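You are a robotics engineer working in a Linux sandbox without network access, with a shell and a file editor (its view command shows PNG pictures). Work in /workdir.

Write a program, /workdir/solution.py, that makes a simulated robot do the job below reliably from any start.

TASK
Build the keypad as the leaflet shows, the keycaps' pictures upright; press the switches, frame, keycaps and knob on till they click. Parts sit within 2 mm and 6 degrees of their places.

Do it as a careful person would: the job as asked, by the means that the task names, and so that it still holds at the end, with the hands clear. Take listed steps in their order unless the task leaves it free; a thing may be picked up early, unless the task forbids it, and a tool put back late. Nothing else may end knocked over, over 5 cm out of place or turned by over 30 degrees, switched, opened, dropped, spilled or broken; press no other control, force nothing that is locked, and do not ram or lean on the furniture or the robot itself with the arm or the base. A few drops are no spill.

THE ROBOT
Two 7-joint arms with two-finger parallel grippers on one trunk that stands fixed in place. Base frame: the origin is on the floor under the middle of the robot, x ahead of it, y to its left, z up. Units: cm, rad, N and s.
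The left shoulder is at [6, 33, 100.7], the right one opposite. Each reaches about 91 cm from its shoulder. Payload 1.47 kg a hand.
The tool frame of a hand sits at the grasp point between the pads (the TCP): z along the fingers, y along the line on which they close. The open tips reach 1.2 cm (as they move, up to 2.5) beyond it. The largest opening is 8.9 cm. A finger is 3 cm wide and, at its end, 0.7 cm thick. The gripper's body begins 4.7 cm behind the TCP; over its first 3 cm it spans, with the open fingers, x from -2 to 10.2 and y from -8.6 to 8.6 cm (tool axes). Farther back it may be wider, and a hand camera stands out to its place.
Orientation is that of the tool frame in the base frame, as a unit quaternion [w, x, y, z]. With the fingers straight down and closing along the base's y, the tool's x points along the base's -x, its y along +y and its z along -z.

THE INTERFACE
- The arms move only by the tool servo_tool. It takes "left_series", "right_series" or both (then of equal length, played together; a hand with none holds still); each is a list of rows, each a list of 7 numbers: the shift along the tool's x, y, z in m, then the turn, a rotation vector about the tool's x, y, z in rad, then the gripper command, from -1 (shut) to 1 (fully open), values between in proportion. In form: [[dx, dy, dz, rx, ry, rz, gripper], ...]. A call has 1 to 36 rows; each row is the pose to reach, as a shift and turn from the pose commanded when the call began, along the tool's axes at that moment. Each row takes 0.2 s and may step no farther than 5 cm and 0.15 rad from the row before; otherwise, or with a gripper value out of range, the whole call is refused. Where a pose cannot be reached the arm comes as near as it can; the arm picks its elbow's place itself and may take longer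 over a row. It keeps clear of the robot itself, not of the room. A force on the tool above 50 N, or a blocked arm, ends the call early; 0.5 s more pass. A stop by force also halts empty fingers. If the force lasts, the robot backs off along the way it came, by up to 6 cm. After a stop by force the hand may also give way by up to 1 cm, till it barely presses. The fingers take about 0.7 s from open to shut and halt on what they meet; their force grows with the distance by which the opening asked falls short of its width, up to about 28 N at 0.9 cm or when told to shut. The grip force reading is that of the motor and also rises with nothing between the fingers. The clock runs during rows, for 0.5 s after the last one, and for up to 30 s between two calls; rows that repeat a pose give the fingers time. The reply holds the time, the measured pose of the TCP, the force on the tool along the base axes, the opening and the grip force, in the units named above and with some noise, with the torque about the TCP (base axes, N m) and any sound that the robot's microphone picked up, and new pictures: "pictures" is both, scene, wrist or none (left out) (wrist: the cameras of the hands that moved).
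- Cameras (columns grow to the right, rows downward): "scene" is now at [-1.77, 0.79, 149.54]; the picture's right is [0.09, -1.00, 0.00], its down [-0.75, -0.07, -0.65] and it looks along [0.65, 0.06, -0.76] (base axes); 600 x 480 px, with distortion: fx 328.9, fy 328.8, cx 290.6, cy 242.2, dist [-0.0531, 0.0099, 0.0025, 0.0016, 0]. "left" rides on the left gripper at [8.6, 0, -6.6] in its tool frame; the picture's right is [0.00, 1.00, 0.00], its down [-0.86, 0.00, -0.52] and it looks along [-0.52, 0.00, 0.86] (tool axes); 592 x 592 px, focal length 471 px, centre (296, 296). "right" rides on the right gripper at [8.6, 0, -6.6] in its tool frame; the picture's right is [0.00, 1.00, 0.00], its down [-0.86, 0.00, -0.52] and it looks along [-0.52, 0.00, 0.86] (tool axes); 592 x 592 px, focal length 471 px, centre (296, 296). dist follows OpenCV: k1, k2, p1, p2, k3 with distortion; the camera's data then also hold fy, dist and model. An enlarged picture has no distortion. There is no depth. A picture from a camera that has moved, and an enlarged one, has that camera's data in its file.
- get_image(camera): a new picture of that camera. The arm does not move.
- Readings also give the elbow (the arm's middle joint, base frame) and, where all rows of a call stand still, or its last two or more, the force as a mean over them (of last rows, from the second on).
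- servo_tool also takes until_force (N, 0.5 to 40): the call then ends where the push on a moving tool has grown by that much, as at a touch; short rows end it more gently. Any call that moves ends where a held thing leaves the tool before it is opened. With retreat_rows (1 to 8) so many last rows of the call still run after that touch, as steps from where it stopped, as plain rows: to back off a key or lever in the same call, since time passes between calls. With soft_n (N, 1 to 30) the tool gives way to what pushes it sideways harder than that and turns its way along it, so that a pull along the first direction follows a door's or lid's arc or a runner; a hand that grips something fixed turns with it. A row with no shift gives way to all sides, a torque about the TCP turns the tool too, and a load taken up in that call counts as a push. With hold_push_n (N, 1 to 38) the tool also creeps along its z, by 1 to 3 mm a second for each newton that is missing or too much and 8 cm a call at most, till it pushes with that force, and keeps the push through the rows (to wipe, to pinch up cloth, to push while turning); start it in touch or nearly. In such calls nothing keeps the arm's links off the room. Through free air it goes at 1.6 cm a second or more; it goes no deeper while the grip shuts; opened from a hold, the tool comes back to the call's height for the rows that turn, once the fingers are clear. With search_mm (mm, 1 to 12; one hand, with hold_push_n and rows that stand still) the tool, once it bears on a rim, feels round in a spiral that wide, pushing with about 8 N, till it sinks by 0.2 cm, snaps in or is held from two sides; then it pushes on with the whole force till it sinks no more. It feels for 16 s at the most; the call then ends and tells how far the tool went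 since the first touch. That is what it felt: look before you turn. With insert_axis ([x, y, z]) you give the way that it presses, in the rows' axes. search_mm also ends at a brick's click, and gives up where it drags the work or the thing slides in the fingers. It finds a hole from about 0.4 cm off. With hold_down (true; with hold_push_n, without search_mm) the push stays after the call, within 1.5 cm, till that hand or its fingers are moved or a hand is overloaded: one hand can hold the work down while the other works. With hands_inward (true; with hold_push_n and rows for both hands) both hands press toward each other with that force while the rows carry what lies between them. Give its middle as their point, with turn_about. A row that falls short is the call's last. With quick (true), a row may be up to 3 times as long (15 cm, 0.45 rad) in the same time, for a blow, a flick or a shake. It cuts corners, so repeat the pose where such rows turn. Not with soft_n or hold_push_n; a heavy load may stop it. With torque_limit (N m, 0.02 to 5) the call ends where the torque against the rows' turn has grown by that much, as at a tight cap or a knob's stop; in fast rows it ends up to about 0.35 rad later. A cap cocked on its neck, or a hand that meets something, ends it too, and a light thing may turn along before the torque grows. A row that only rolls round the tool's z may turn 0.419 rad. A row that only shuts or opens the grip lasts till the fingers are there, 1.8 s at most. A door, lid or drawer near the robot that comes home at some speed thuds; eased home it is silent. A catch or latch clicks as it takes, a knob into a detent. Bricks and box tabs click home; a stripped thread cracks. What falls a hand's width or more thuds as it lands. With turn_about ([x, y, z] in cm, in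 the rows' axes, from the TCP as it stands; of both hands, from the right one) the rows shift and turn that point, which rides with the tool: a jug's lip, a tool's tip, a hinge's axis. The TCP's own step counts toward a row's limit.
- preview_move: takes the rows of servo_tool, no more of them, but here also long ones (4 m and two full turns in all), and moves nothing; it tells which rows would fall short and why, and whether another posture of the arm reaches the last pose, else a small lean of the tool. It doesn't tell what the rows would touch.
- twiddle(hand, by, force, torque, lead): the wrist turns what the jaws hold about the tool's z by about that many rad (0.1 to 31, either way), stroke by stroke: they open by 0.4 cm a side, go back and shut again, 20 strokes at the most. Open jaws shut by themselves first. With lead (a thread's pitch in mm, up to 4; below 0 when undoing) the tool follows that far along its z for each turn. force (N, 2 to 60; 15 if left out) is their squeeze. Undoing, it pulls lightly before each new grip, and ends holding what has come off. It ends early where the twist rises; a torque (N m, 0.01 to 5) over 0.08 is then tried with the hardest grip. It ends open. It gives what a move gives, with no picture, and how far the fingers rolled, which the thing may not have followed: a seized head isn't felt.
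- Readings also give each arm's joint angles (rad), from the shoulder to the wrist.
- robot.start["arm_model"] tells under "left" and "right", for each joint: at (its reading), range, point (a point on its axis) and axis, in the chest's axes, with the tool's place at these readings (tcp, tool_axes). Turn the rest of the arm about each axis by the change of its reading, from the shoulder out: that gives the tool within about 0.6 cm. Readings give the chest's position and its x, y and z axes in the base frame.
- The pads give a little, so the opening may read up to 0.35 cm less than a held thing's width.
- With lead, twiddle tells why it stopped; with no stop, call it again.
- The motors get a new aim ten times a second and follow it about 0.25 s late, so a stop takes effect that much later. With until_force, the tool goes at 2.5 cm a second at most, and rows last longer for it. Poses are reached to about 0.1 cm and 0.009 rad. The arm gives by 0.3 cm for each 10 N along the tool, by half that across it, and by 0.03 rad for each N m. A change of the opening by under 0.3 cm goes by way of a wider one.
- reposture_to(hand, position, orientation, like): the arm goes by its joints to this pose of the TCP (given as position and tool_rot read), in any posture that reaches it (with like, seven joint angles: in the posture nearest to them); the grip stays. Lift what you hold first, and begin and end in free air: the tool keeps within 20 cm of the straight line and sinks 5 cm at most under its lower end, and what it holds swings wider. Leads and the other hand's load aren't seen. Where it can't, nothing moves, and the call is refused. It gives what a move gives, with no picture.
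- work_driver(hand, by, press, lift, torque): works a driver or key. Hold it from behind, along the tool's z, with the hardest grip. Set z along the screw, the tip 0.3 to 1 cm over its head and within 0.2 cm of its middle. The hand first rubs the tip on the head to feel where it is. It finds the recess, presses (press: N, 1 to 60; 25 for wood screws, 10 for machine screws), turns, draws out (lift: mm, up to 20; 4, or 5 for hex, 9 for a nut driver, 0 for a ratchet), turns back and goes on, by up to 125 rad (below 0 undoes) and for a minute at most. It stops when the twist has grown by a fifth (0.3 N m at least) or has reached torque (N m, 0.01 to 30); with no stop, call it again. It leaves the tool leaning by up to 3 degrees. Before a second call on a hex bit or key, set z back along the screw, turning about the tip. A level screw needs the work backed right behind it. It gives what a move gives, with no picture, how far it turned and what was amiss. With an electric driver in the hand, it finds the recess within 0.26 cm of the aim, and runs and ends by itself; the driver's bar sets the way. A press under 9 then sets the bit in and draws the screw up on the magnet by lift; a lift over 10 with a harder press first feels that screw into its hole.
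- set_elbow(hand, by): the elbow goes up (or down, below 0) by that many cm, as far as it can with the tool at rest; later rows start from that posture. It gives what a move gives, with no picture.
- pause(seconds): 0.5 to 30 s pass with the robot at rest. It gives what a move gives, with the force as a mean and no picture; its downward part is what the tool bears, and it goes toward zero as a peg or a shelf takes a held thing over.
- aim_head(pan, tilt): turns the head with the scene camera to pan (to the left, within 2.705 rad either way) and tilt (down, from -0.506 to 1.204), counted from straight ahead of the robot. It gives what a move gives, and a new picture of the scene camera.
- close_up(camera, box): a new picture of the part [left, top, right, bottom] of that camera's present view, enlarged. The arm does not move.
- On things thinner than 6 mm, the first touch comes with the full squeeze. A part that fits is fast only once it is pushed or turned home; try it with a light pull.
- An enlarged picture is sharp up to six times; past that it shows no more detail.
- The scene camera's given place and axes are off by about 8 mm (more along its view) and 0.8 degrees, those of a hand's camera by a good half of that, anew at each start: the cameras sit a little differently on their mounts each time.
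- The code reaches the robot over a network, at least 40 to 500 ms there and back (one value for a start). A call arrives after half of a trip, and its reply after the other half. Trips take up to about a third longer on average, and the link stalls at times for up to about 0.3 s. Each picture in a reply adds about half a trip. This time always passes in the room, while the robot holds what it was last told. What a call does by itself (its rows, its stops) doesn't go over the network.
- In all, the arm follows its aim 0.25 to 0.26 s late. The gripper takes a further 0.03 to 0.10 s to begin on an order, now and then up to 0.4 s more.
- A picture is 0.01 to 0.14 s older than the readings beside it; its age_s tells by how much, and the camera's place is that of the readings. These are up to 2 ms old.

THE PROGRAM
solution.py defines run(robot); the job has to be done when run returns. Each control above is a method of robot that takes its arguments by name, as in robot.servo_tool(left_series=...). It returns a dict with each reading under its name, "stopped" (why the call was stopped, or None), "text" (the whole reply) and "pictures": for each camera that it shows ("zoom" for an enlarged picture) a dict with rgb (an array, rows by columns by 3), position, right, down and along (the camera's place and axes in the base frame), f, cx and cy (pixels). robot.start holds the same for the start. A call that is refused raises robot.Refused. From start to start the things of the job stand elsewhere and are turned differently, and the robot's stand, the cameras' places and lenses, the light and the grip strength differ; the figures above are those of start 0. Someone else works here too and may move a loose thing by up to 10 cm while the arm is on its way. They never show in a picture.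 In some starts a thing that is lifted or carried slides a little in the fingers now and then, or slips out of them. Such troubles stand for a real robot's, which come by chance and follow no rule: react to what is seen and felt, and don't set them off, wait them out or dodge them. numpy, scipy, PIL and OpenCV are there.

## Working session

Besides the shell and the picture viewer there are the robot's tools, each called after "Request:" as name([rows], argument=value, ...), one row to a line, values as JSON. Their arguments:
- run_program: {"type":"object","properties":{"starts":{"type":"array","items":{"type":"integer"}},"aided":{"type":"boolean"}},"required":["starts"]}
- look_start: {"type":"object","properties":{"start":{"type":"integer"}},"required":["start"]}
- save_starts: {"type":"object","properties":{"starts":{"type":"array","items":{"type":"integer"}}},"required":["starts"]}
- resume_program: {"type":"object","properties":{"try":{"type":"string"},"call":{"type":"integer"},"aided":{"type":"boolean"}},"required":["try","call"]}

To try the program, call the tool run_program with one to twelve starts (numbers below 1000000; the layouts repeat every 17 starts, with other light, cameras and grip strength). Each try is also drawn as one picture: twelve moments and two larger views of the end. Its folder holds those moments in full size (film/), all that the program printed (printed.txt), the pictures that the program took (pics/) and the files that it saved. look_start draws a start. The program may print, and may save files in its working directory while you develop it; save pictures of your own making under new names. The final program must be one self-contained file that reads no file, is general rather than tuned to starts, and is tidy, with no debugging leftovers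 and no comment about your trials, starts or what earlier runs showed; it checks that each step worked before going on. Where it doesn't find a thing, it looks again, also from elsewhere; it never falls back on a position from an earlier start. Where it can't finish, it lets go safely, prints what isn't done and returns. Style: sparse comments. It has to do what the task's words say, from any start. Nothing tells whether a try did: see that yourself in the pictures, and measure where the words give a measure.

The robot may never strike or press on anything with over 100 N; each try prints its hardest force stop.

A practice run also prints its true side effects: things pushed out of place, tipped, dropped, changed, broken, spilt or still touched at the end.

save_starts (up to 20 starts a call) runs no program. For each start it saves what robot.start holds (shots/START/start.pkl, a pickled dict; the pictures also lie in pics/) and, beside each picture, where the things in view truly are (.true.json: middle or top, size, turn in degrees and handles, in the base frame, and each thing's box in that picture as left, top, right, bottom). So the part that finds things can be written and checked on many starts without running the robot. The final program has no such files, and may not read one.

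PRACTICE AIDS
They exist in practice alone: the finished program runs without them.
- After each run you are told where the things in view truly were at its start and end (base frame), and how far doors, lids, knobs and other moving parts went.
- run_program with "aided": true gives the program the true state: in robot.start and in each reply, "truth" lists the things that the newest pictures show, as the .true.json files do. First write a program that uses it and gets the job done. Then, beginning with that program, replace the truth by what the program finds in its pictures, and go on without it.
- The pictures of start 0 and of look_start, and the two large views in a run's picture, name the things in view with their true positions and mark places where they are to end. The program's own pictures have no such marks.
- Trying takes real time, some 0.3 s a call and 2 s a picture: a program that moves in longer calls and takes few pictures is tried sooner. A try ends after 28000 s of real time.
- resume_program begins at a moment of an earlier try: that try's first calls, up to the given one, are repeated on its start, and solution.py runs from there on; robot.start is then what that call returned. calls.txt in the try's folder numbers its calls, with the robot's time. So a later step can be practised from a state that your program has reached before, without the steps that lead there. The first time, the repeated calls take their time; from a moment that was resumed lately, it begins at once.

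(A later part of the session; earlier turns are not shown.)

View /workdir/v/a.png

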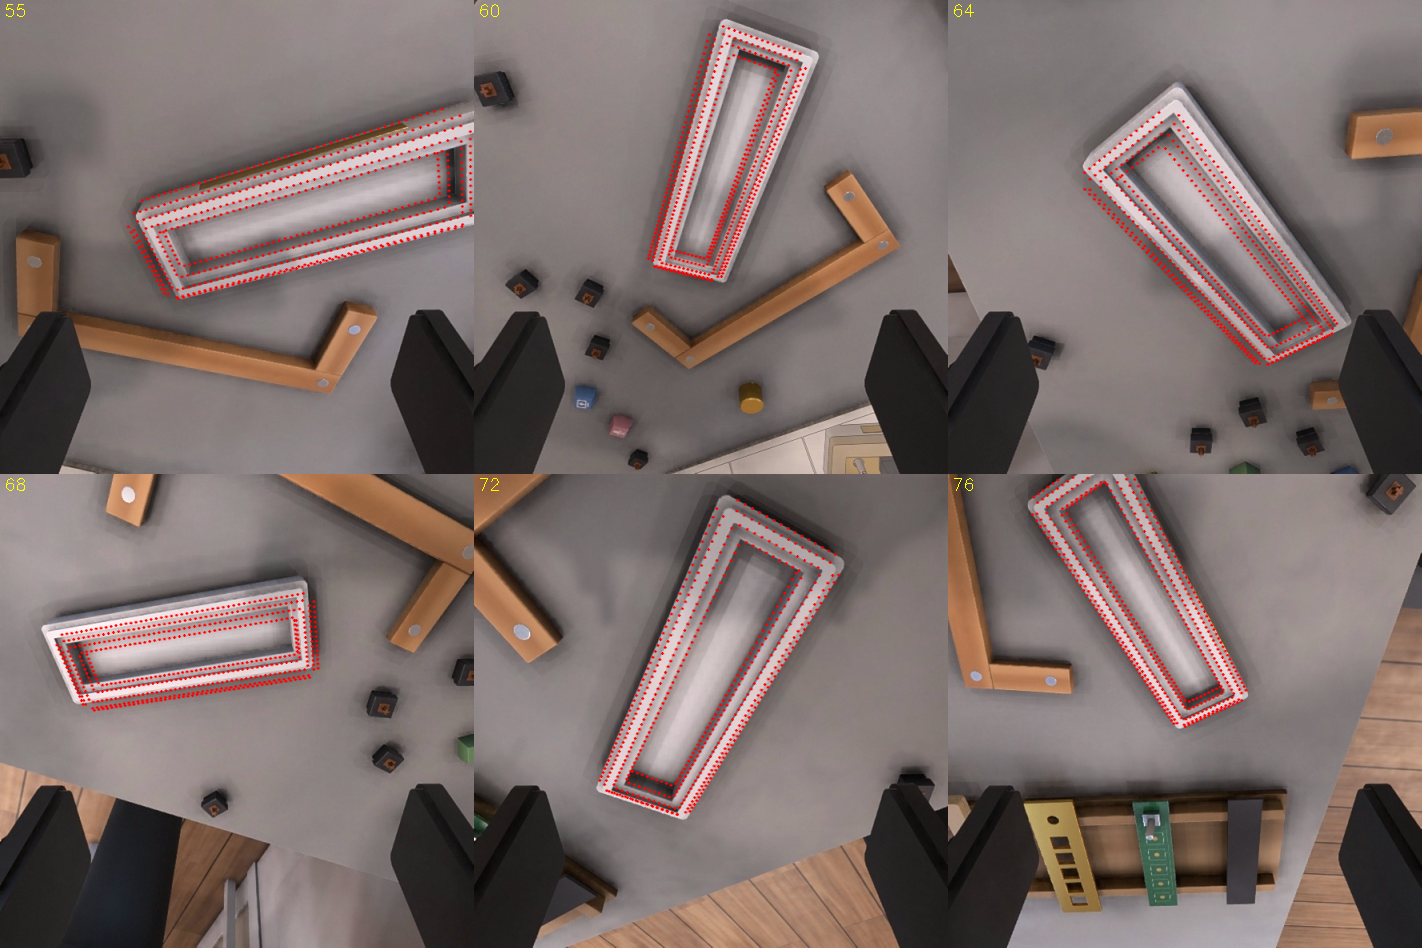

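View /workdir/runs/020_start0/film.png

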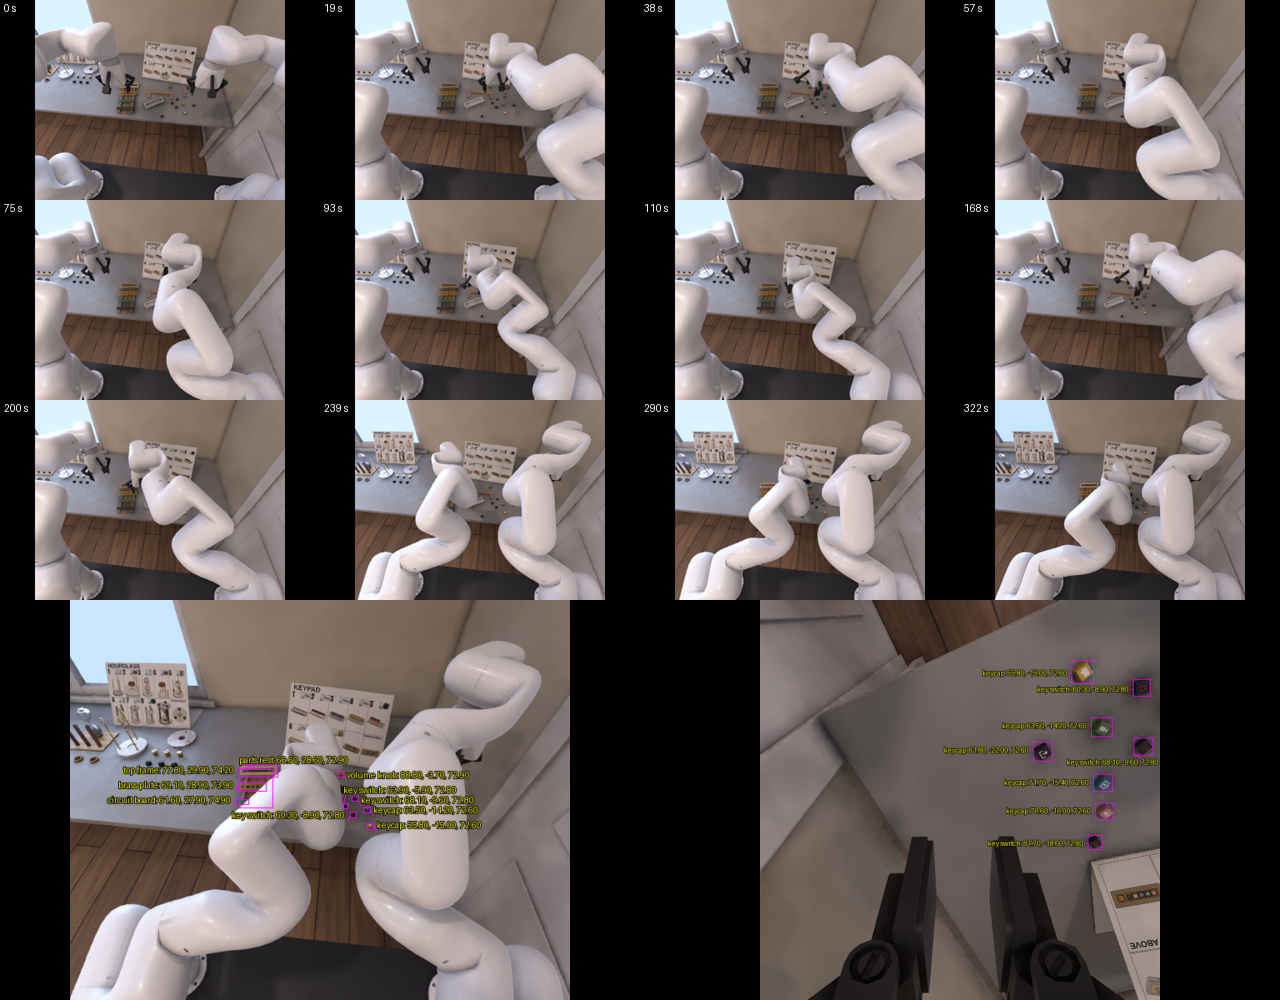

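```bash
cd /workdir && wc -l src/*.py && cat src/a_geom.py src/c_vision.py
```

```text
   63 src/a_geom.py
   67 src/b_shapes0.py
   81 src/b_shapes1.py
   47 src/base0.py
  218 src/c_vision.py
  228 src/d_hand.py
  155 src/e_find.py
   62 src/e_parts.py
  504 src/f_job.py
   82 src/x_dev.py
   20 src/x_rec.py
 1527 total
"""Builds the keypad of the leaflet. Units: cm, rad, N. Poses are 4x4 matrices in the base frame."""
import copy
import functools
import itertools

import cv2
import numpy as np
from scipy.ndimage import gaussian_filter1d
from scipy.optimize import least_squares
from scipy.spatial.transform import Rotation

UP = np.array([0.0, 0.0, 1.0])


class Trouble(Exception):
    """A step did not work."""


# ---------------------------------------------------------------- geometry

def pose(p=(0, 0, 0), rv=(0, 0, 0)):
    T = np.eye(4)
    T[:3, :3] = Rotation.from_rotvec(rv).as_matrix()
    T[:3, 3] = p
    return T


def flat(x, y, z, yaw=0.0):
    return pose((x, y, z), (0, 0, yaw))


def shift(x=0.0, y=0.0, z=0.0):
    return pose((x, y, z))


def inv(T):
    return np.linalg.inv(T)


def apply(T, P):
    return np.asarray(P, float) @ T[:3, :3].T + T[:3, 3]


def rotvec(T):
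    return Rotation.from_matrix(T[:3, :3]).as_rotvec()


def yaw_of(T):
    return float(np.arctan2(T[1, 0], T[0, 0]))


def wrap(a, period=2 * np.pi):
    return (a + period / 2) % period - period / 2


def heading(a):
    return np.array([np.cos(a), np.sin(a), 0.0])


def norm(v, axis=None):
    return np.linalg.norm(v, axis=axis)


# ---------------------------------------------------------------- pictures

MOUNT = np.array([[0, -0.8565, -0.5161, 8.6], [1, 0, 0, 0], [0, -0.5161, 0.8565, -6.6], [0, 0, 0, 1]])
TX, TY, TZ, RX, RY, RZ = range(6)
PLANAR = (TX, TY, RZ)


def tip_length(width):
    return float(np.interp(width, [0, 1.8, 2.7, 3.6, 5.3, 7.1, 8.9], [2.46, 2.53, 2.5, 2.44, 2.24, 1.85, 1.24]))


def finger_solids(width):
    tip, w = tip_length(width), width / 2
    parts = []
    for s in (-1, 1):
        parts.append(block(3.2, 0.9, tip - 1.7, tip + 0.08, y=s * (w + 0.37)))
        parts.append(block(3.2, 1.9, tip - 4.2, tip - 1.2, y=s * (w + 0.87)))
        parts.append(block(4.0, 5.0, -6.0, tip - 3.4, y=s * (w + 2.4)))
    return parts


class View:
    """A picture of a hand's camera, with the pose of that hand."""

    def __init__(self, picture, tool, width, eye):
        self.rgb = np.ascontiguousarray(picture["rgb"])
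        self.log = np.log(self.rgb.astype(np.float32) + 20)
        self.f = float(picture["f"])
        self.centre = np.array([picture["cx"], picture["cy"]], float) - 0.5
        self.tool, self.width, self.eye = tool, width, eye
        pixels = self.log[::4, ::4].reshape(-1, 3)
        plain = pixels[(np.ptp(pixels, axis=1) < 0.25) & (pixels[:, 1] > 4.1)]
        self.grey = np.median(plain if len(plain) > 50 else pixels, axis=0)

    @property
    def cam(self):
        return self.tool @ self.eye.mount

    def project(self, P, cam=None):
        q = apply(inv(self.cam if cam is None else cam), P)
        depth = np.maximum(q[..., 2], 0.1)
        return self.centre + self.f * q[..., :2] / depth[..., None], depth

    def onto(self, P, z):
        """Where the points seem to lie on the level plane at z."""
        eye = self.cam[:3, 3]
        return eye + (P - eye) * (z - eye[2]) / (P[..., 2:] - eye[2])

    def sees(self, P, margin=3):
        uv, depth = self.project(P)
        h, w = self.rgb.shape[:2]
        ok = (uv > margin).all(1) & (uv[:, 0] < w - margin) & (uv[:, 1] < h - margin) & (depth > 2)
        ok[ok] = ~hidden(apply(inv(self.tool), P[ok]), self.eye.mount[:3, 3], finger_solids(self.width))
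        return ok

    def sample(self, uv, image=None):
        image = self.rgb if image is None else image
        uv = np.asarray(uv, np.float32)
        grid = uv.reshape(uv.shape[0], -1, 2)
        out = cv2.remap(image, grid[..., 0], grid[..., 1], cv2.INTER_LINEAR, borderMode=cv2.BORDER_REPLICATE)
        return out.reshape(uv.shape[:-1] + image.shape[2:]).astype(np.float32)

    def tint(self, P):
        """Lightness, redness and yellowness at the points, against the table's grey; None if few are in view."""
        seen = self.sees(P)
        if seen.mean() < 0.3:
            return None
        return tints(np.median(self.sample(self.project(P[seen])[0], self.log), axis=0) - self.grey)

    def rectify(self, T, xs, ys):
        """The picture on the xy plane of T (rows along y), and where it is valid."""
        X, Y = np.meshgrid(xs, ys)
        P = apply(T, np.dstack([X, Y, np.zeros_like(X)]))
        uv, depth = self.project(P)
        valid = self.sees(P.reshape(-1, 3), 1).reshape(X.shape)
        shrink = self.f / np.median(depth[valid]) * (xs[1] - xs[0]) if valid.any() else 0
        image = cv2.GaussianBlur(self.log, (0, 0), 0.4 * shrink) if shrink > 1.3 else self.log
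        return self.sample(uv, image), valid


def tints(log):
    return np.stack([log[..., 1], log[..., 0] - log[..., 1], log[..., 1] - log[..., 2]], -1)


def hidden(P, eye, solids):
    """Which of the points lie behind one of the convex solids."""
    out = np.zeros(len(P), bool)
    for planes in solids:
        outside = P @ planes[:, :3].T - planes[:, 3] + 0.012
        rate = (eye - P) @ planes[:, :3].T
        t = -outside / np.where(np.abs(rate) < 1e-9, 1e-9, rate)
        enter = np.where(rate <= -1e-9, t, 0).max(1)
        leave = np.where(rate > -1e-9, t, 1).min(1)
        out |= np.maximum(enter, 0) < np.minimum(leave, 1)
    return out


class Edges:
    """The visible edge points of a shape in a view, and the contrast found across each of them."""

    def __init__(self, shape, T, view, reach, others=(), smooth=0.0):
        cam = view.cam[:3, 3]
        P, along = shape.points, shape.tangents
        keep = view.sees(apply(T, P)) & ~hidden(P, apply(inv(T), cam), shape.solids)
        for other, To in others:
            keep &= ~hidden(apply(inv(To) @ T, P), apply(inv(To), cam), other.solids)
        uv, depth = view.project(apply(T, P))
        tangent = view.project(apply(T, P + 0.01 * along))[0] - uv
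        keep &= norm(tangent, 1) * depth / view.f > 0.003
        self.view, self.P, self.uv, self.weight = view, P[keep], uv[keep], shape.weights[keep]
        self.count = len(self.P)
        if not self.count:
            return
        tangent = tangent[keep] / norm(tangent[keep], 1)[:, None]
        self.normal = tangent[:, ::-1] * [-1, 1]
        self.scale = view.f / depth[keep]
        pixel = 1 / np.median(self.scale)
        blur = max(0.9 * pixel, 0.008, smooth)
        self.step = blur / 1.8
        half = int((reach + 2 * blur) / self.step) + 1
        self.d = np.arange(-half, half + 1) * self.step
        offsets = (self.d[None, :, None, None] * self.normal[:, None, None]
                   + np.linspace(-1, 1, 5)[None, None, :, None] * shape.spacing / 2.5 * tangent[:, None, None])
        profile = view.sample(self.uv[:, None, None] + offsets * self.scale[:, None, None, None], view.log).mean(2)
        self.contrast = norm(gaussian_filter1d(profile, 1.8, axis=1, order=1, mode="nearest"), 2) * 2.6
        self.pixel = pixel

    def offsets(self, T, cam=None):
        """How far, in cm across the edges, the points move in the picture if the shape is at T."""
        return ((self.view.project(apply(T, self.P), cam)[0] - self.uv) * self.normal).sum(1) / self.scale

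    def match(self, near, spread):
        """The best edge near the given offsets: its offset and its weight."""
        c = self.contrast
        peak = (c[:, 1:-1] >= c[:, :-2]) & (c[:, 1:-1] > c[:, 2:])
        merit = peak * np.sqrt(c[:, 1:-1]) * np.exp(-0.5 * ((self.d[1:-1] - near[:, None]) / spread) ** 2)
        k, i = merit.argmax(1) + 1, np.arange(self.count)
        a, b, e = c[i, k - 1], c[i, k], c[i, k + 1]
        found = self.d[k] + self.step * np.clip(0.5 * (a - e) / np.minimum(a - 2 * b + e, -1e-9), -0.5, 0.5)
        return found, np.clip((b - 0.02) / 0.12, 0, 1) * (merit.max(1) > 0)


def nudge(values, freedoms):
    twist = np.zeros(6)
    twist[list(freedoms)] = values
    return pose(twist[:3], twist[3:])


def fit(shape, T, views, freedoms=PLANAR, reach=0.3, others=(), pivot=None):
    """Moves the shape from T onto the pictures' edges; gives the pose and the share of edges that agree.

    The freedoms are those of the pivot's frame. The first three are searched, all are refined."""
    pivot = inv(T) @ pivot if pivot is not None else np.eye(4)

    def moved(T, values):
        return T @ pivot @ nudge(values, freedoms) @ inv(pivot)

    def linearise(span, smooth=0.0):
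        sets = [e for e in (Edges(shape, T, v, span, others, smooth) for v in views) if e.count]
        steps = np.eye(len(freedoms)) * 1e-3
        return sets, [np.array([e.offsets(moved(T, s)) for s in steps]).T / 1e-3 for e in sets]

    lever = np.array([1.0 if k < 3 else shape.radius for k in freedoms])
    while reach > 0.06:
        cell = reach / 6
        sets, slopes = linearise(2.2 * reach, 0.5 * cell)
        if not sets:
            return T, 0.0
        n = min(3, len(freedoms))
        grid = np.array(list(itertools.product(np.linspace(-reach, reach, 13), repeat=n))) / lever[:n]
        total = -0.015 * sum(e.weight.sum() for e in sets) * ((grid * lever[:n] / reach) ** 2).sum(1)
        for e, J in zip(sets, slopes):
            merit = e.contrast / (0.05 + e.contrast.max(1, keepdims=True)) * np.minimum(1, 0.3 + e.contrast / 0.2)
            k = np.clip(np.rint((grid @ J[:, :n].T - e.d[0]) / e.step).astype(int), 0, len(e.d) - 1)
            total += merit[np.arange(e.count), k] @ e.weight
        T = moved(T, np.r_[grid[total.argmax()], np.zeros(len(freedoms) - n)])
        reach = reach / 3 if reach > 0.3 else 0
    agree = 0.0
    for spread in (0.06, 0.04, 0.03):
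        sets, slopes = linearise(0.2)
        if sum(e.count for e in sets) < 12:
            return T, 0.0
        J, x = np.vstack(slopes), np.zeros(len(freedoms))
        worth = np.concatenate([e.weight for e in sets])
        pixel = np.concatenate([np.full(e.count, e.pixel) for e in sets])
        for _ in range(4):
            found, sure = np.hstack([e.match(j @ x, max(spread, 1.2 * e.pixel)) for e, j in zip(sets, slopes)])
            w = worth * sure / (1 + ((found - J @ x) / np.maximum(spread / 2, 0.6 * pixel)) ** 2)
            x = np.linalg.solve(J.T @ (J * w[:, None]) + 0.02 * np.diag(lever ** 2), J.T @ (w * found))
        T = moved(T, x)
        agree = np.average((np.abs(found - J @ x) < np.maximum(0.03, pixel)) * np.minimum(1, 2 * sure), weights=worth)
    J = (J / lever)[:, :3]
    weakest = np.linalg.eigvalsh(J.T @ (J * w[:, None]))[0]
    return T, float(agree * min(1, weakest / 2))


def calibrate(eye, shape, T, views):
    """Corrects the camera's mount so that all views agree on one level pose of the shape, and gives that pose."""
    for reach, spread in ((0.6, 0.06), (0.25, 0.05), (0.1, 0.035)):
        matches = []
        for view in views:
            seen, agree = fit(shape, T, [view], PLANAR + (TZ,), reach)
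            if agree > 0.3:
                edges = Edges(shape, seen, view, 0.2)
                found, sure = edges.match(np.zeros(edges.count), spread)
                matches.append((edges, found, np.sqrt(sure / (1 + (found / 0.03) ** 2))))
        if len(matches) < 4:
            raise Trouble("the case is not seen well enough to set the camera by it")

        def misfit(x):
            at, change = T @ nudge(x[:3], PLANAR), nudge(x[3:], range(6))
            return np.concatenate([(e.offsets(at, e.view.cam @ change) - found) * w for e, found, w in matches])

        x = least_squares(misfit, np.zeros(9), loss="soft_l1", f_scale=0.03).x
        T, eye.mount = T @ nudge(x[:3], PLANAR), eye.mount @ nudge(x[3:], range(6))
    return T
```

```bash
cd /workdir && cat src/d_hand.py src/e_parts.py
```

```text
# ---------------------------------------------------------------- hands

DOWN = np.diag([-1.0, 1.0, -1.0, 1.0])
ARM, WRIST_BACK, WRIST_SIDE = 64.9, 24.7, 7.6
ROLL_STOP = -2.8
TUCK = (0.4, 0.5, 1.4)


def tool_pose(p, yaw, lean=0.0):
    """Fingers down, the camera looking along yaw; a positive lean swings the fingers that way too."""
    return flat(*p, yaw) @ pose(rv=(0, -lean, 0)) @ DOWN


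def split(T):
    """The tool's orientation as a swing from straight down and a yaw."""
    axis = np.cross(-UP, T[:3, 2])
    swing = axis / max(norm(axis), 1e-9) * np.arccos(np.clip(-T[2, 2], -1, 1))
    return swing, yaw_of(pose(rv=-swing) @ T @ DOWN)


def raised(T, height):
    return shift(z=height) @ T


def glide(start, end, step, laps=0):
    """Poses along a straight line, with gentle first and last steps."""
    (swing0, yaw0), (swing1, yaw1) = split(start), split(end)
    turn, way = wrap(yaw1 - yaw0) + 2 * np.pi * laps, end[:3, 3] - start[:3, 3]
    n = int(np.ceil(max(norm(way) / step, (abs(turn) + norm(swing1 - swing0)) / 0.14, 1e-6)))
    marks = np.cumsum([0.5] + [1.0] * (n - 1) + [0.5]) / n if n > 2 else np.arange(1, n + 1) / n
    return [pose(start[:3, 3] + s * way, swing0 + s * (swing1 - swing0)) @ flat(0, 0, 0, yaw0 + s * turn) @ DOWN
            for s in marks]


class Arm:
    """The kinematics of one arm. Its tuck is the angle by which the elbow is swung in from straight up."""

    def __init__(self, start, name):
        model, chest = start["arm_model"][name], np.array(start["chest position"])
        self.side = 1 if name == "left" else -1
        self.zero, self.points = np.array(model["at"]), np.array(model["point"]) + chest
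        self.axes = np.array(model["axis"]) / norm(model["axis"], 1)[:, None]
        self.end = pose(model["tcp"] + chest, Rotation.from_matrix(np.transpose(model["tool_axes"])).as_rotvec())
        self.shoulder = self.points[0]

    def forward(self, q):
        """The tool's pose, its Jacobian and the tuck."""
        M, points, axes = np.eye(4), [], []
        for p, a, R in zip(self.points, self.axes, Rotation.from_rotvec(self.axes * (q - self.zero)[:, None]).as_matrix()):
            points.append(apply(M, p))
            axes.append(M[:3, :3] @ a)
            M = M @ np.r_[np.c_[R, p - R @ p], [[0, 0, 0, 1]]]
        T, elbow, line = M @ self.end, points[3] - self.shoulder, points[5] - self.shoulder
        across = np.cross(UP, line)
        tuck = np.arctan2(-self.side * elbow @ across, elbow @ np.cross(line / norm(line), across))
        return T, np.vstack([np.cross(axes, T[:3, 3] - np.array(points)).T, np.transpose(axes)]), tuck

    def follow(self, q, T, tuck=None, rounds=2):
        """The joints at T by the least change from q, as the robot finds them, or with the given tuck."""
        for _ in range(rounds):
            now, J, angle = self.forward(q)
            error = np.r_[T[:3, 3] - now[:3, 3], rotvec(T @ inv(now))]
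            if tuck is not None:
                slope = [(self.forward(q + d)[2] - angle) / 1e-3 for d in np.eye(7) * 1e-3]
                J, error = np.vstack([J, slope]), np.r_[error, tuck - angle]
            change = J.T @ np.linalg.solve(J @ J.T + 1e-3 * np.eye(len(J)), error)
            q = q + change / max(1, norm(change) / 0.4)
        return q

    def posture(self, T, tuck=TUCK[1]):
        """The joints at T with the elbow up and forward."""
        q = np.array([-self.side * self.bearing(T[:3, 3]), 0.6, 0, 1.6, 0, 1.0, 0])
        q[6] = wrap(self.side * (split(T)[1] - self.bearing(T[:3, 3])) - np.pi)
        q = self.follow(q, T, tuck, 9)
        if q[1] < 0:
            q[:3] = wrap(q[0] + np.pi), -q[1], wrap(q[2] + np.pi)
        q[6] = (q[6] - ROLL_STOP) % (2 * np.pi) + ROLL_STOP
        return q

    def bearing(self, p):
        return float(np.arctan2(p[1] - self.shoulder[1], p[0] - self.shoulder[0]))

    def roll(self, T):
        """About the angle of the last joint at T."""
        return (self.side * (split(T)[1] - self.bearing(T[:3, 3])) + 0.4) % (2 * np.pi) + ROLL_STOP

    def slack(self, T):
        """How many cm of reach are to spare at T; below 0 it is out of reach."""
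        v = T[:3, 3] - WRIST_BACK * T[:3, 2] - self.shoulder
        along = v @ T[:3, 2]
        stretch = np.hypot(along, norm(v - along * T[:3, 2]) - WRIST_SIDE)
        return min(ARM - stretch, stretch - 26)


class Hand(Arm):
    def __init__(self, robot, name):
        super().__init__(robot.start, name)
        self.robot, self.name, self.mount = robot, name, MOUNT.copy()
        self.lens = robot.start["pictures"][name]
        self.read(robot.start)
        self.aim, self.opening = self.tool, self.width
        self.clicks, self.parked, self.calibrated = 0, False, False

    def read(self, reply):
        w, x, y, z = reply[self.name + "_tool_rot"]
        self.tool = pose(reply[self.name + "_position"], Rotation.from_quat([x, y, z, w]).as_rotvec())
        self.width = reply[self.name + "_grip_width"]
        self.force = np.array(reply[self.name + "_ft_force"], float)
        self.joints = np.array(reply[self.name + "_joint angles"], float)
        self.stopped = reply.get("stopped")

    def reposture(self, goal):
        """Goes to these joint angles in short stages, none of which lets the tool sink."""
        start, floor = self.joints, min(self.tool[2, 3], self.forward(goal)[0][2, 3])
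        stages = int(np.abs(goal - start)[:6].max() / 0.6) + 1
        for k in range(1, stages + 1):
            q = start + (goal - start) * k / stages
            T = self.forward(q)[0]
            T = raised(T, max(0, floor - T[2, 3]))
            x, y, z, w = map(float, Rotation.from_matrix(T[:3, :3]).as_quat())
            like = np.clip(self.follow(q, T, rounds=4), -3, 3).tolist()
            self.read(self.robot.reposture_to(hand=self.name, position=T[:3, 3].tolist(), orientation=[w, x, y, z], like=like))
            self.aim = self.tool
            if self.stopped:
                raise Trouble(f"the {self.name} arm is blocked ({self.stopped})")

    def unfold(self, T, tuck):
        """Goes from any posture to T with the elbow forward; an elbow behind the shoulder comes over the inner side."""
        goal = self.posture(T, tuck)
        if self.joints[1] < 0 and self.side < 0:
            turn = min(self.joints[0], goal[0])
            self.reposture(np.array([turn, 0, 0.6 - turn, 2.0, 0, 1.3, (self.joints[6] + goal[6]) / 2]))
        self.reposture(goal)

    def send(self, poses, **options):
        steps = [inv(self.aim) @ T for T in poses]
        grip = float(np.clip(self.opening / 4.44 - 1, -1, 1))
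        rows = [[*map(float, S[:3, 3] / 100), *map(float, rotvec(S)), grip] for S in steps]
        reply = self.robot.servo_tool(**{self.name + "_series": rows}, **options)
        self.read(reply)
        self.clicks += any(word in str(reply.get("heard")) for word in ("snap", "click"))
        miss = inv(poses[-1]) @ self.tool
        arrived = not self.stopped and norm(miss[:3, 3]) < 0.6 and norm(rotvec(miss)) < 0.04
        if not arrived or "hold_push_n" in options:
            self.aim = self.tool
        else:
            # The joints land with some scatter, so the reading corrects the aim only in part.
            self.aim = poses[-1] @ pose(0.45 * miss[:3, 3], 0.45 * rotvec(miss))
        return arrived

    def play(self, poses, **options):
        """Goes through the poses; False if it was stopped or fell short."""
        poses = poses + [poses[-1]] * 2
        while poses:
            n = 1
            while n < min(36, len(poses)) and norm(rotvec(inv(self.aim) @ poses[n])) < 2.9:
                n += 1
            if not self.send(poses[:n], **options) and (self.stopped or n == len(poses)):
                return False
            poses = poses[n:]
        return True

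    def move(self, *targets, step=4.0, **options):
        return self.play(sum((glide(a, b, step) for a, b in zip((self.aim,) + targets, targets)), []), **options)

    def go(self, *targets, **options):
        if not self.move(*targets, **options) and (self.stopped or not self.move(targets[-1], **options)):
            raise Trouble(f"the {self.name} hand did not arrive ({self.stopped})")

    def route(self, T, step):
        """Poses on the way to T that keep the wrist off its stop, and the tucks that they would bring."""
        laps = 0
        for _ in range(2):
            poses, q, tucks = glide(self.aim, T, step, laps), self.joints, []
            for P in poses:
                q = self.follow(q, P)
                tucks.append(self.forward(q)[2])
            over = int((q[6] - ROLL_STOP) // (2 * np.pi))
            if not over:
                break
            laps -= self.side * over
        return poses, tucks

    def travel(self, T, step=4.0, floor=None):
        """Goes to T through free air with the elbow in, away from the room; floor gives the least height at a pose."""
        poses, tucks = self.route(T, step)
        change = max(TUCK[0] - min(tucks), min(0, TUCK[2] - max(tucks)))
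        if abs(change) > 0.02:
            tuck = self.forward(self.joints)[2] + change + 0.12 * np.sign(change)
            self.reposture(np.clip(self.follow(self.joints, self.aim, tuck, 6), -3, 3))
            poses = self.route(T, step)[0]
        if floor:
            k = np.arange(len(poses))
            heights = (np.array([max(P[2, 3], floor(P)) for P in poses]) - 1.2 * np.abs(k[:, None] - k)).max(1)
            poses = [raised(P, z - P[2, 3]) for P, z in zip(poses, heights)]
            poses = glide(self.aim, raised(self.aim, max(0, heights[0] - self.aim[2, 3])), 1.5) + poses
        if not self.play(poses):
            raise Trouble(f"the {self.name} hand did not get through ({self.stopped})")

    def settle(self, T, points, tolerance, height=0.08, tries=14):
        """Repeats a small move till the given points of the tool frame are sideways within the tolerance."""
        for k in range(tries):
            error = apply(self.tool, points) - apply(T, points)
            if norm(error[:, :2], 1).max() < tolerance * (1 + 0.06 * k) and abs(error[:, 2].mean()) < height:
                return True
            self.go(T)
        return False

    def open_to(self, width, rows=2):
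        self.opening = width
        aim = self.aim
        self.send([aim] * rows)
        if not self.stopped:
            self.aim = aim

    def look(self, points=None):
        """A picture, enlarged so as to hold the given points."""
        if points is not None:
            q, full = apply(inv(self.tool @ self.mount), points), len(self.lens["rgb"])
            uv = np.clip([self.lens["cx"], self.lens["cy"]] + self.lens["f"] * q[:, :2] / np.maximum(q[:, 2:], 1), 0, full)
            size = int(np.clip(np.ptp(uv, axis=0).max() + 8, full / 6 + 1, full))
            if size < 0.9 * full:
                left, top = (int(c) for c in np.clip((uv.min(0) + uv.max(0) - size) / 2, 0, full - size))
                reply = self.robot.close_up(camera=self.name, box=[left, top, left + size, top + size])
                return View(reply["pictures"]["zoom"], self.tool, self.width, self)
        return View(self.robot.get_image(camera=self.name)["pictures"][self.name], self.tool, self.width, self)


# ---------------------------------------------------------------- parts

TABLE, RACK = 72.0, 73.8


class Part:
    """A part of the keypad; at is its pose as last seen, and it looks the same after a turn by period.

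    face holds points of its top that have its tint. grip is where the fingertips take it (x, z) and its width there.
    It is let go at the height release over the case's bottom or, with none, pressed home from the height entry."""

    def __init__(self, name, shape, size, period, face, tint, grip=None, seat=None, entry=None, release=None):
        self.name, self.shape, self.size, self.period = name, shape, size, period
        self.long, self.tint = size[0] > 5, np.array(tint)
        xs = np.linspace(-5.5, 4, 9) if self.long else np.array([-1, 0, 1]) * face[0]
        self.face = np.array([(x, s * face[0], face[1]) for x in xs for s in (-1, 1)])
        self.grip, self.seat, self.entry, self.release = grip, seat, entry, release
        self.freedoms = PLANAR if period else (TX, TY)
        self.at = None

    def corners(self, T, margin=0.0):
        length, width, height = self.size
        return apply(T, list(itertools.product((-length / 2 - margin, length / 2 + margin),
                                               (-width / 2 - margin, width / 2 + margin), (0, height))))

    def likeness(self, tint):
        return np.exp(-0.5 * (((tint - self.tint) / (0.5, 0.2, 0.25)) ** 2).sum(-1))

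    def refit(self, T, view, reach=0.3):
        """The pose fitted to the view, and how well edges and colour agree."""
        T, agree = fit(self.shape, T, [view], self.freedoms, reach)
        tint = view.tint(apply(T, self.face))
        seen = min(1, view.sees(apply(T, self.shape.points)).mean() + 0.2)
        return T, 0.0 if tint is None else agree * seen * self.likeness(tint)

    def nearest(self, T, yaw):
        """Of the poses that look like T, the one that is turned most nearly to yaw."""
        turn = wrap(yaw - yaw_of(T))
        return T @ flat(0, 0, 0, round(turn / self.period) * self.period if self.period else turn)


def make_parts():
    """The parts in the leaflet's order."""
    half, whole = np.pi, 2 * np.pi
    parts = [
        Part("case", case_shape(), (15.11, 5.2, RIM), half, (2.08, RIM), (0.25, 0, 0)),
        Part("pad", slab(12.76, 2.54, 0.2), (12.76, 2.54, 0.2), half, (0.5, 0.2), (-0.56, -0.02, -0.05),
             (0, -0.12, 2.54), (0, 0, 0.51), 2.6, RIM + 0.2),
        Part("board", board_shape(), (12.87, 2.6, 2.2), whole, (0.9, 0.14), (-0.1, -0.35, 0.17),
             (SHAFT - 0.6, 0.22, 1.21), (0, 0, 0.71), 1.9, 1.35),
        Part("plate", plate_shape(), (13.67, 3.61, 0.26), whole, (1.25, 0.26), (0.3, 0.12, 0.42),
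             (0, -0.12, 3.61), (0, 0, 1.45), 3.1, RIM + 0.2)]
    parts += [Part("switch", switch_shape(), (1.565, 1.565, 1.61), half / 2, (0.58, 1.03), (-0.6, 0, -0.04),
                   (0.7, 0.6, 1.565), (x, 0, 1.2), 1.95) for x in KEYS]
    parts.append(Part("frame", frame_shape(), (15.26, 5.39, 0.9), half, (2.0, 0.9), (0.2, 0.1, 0.14),
                      (0, 0.25, 5.39), (0, 0, 1.44), 2.1))
    parts += [Part(icon, cap_shape(icon), (1.85, 1.85, CAP_TOP), whole, (0.63, CAP_TOP), CAP_TINTS[icon],
                   (0.7, 0.15, 1.85), (x, 0, 2.35), 3.05) for icon, x in zip(ICONS, KEYS)]
    return parts + [Part("knob", knob_shape(), (2.1, 2.1, 1.75), 0, (0.55, 1.75), (0.1, 0.2, 0.55),
                         (0.3, 0.9, 2.1), (SHAFT, 0, 1.9), 3.15)]
```

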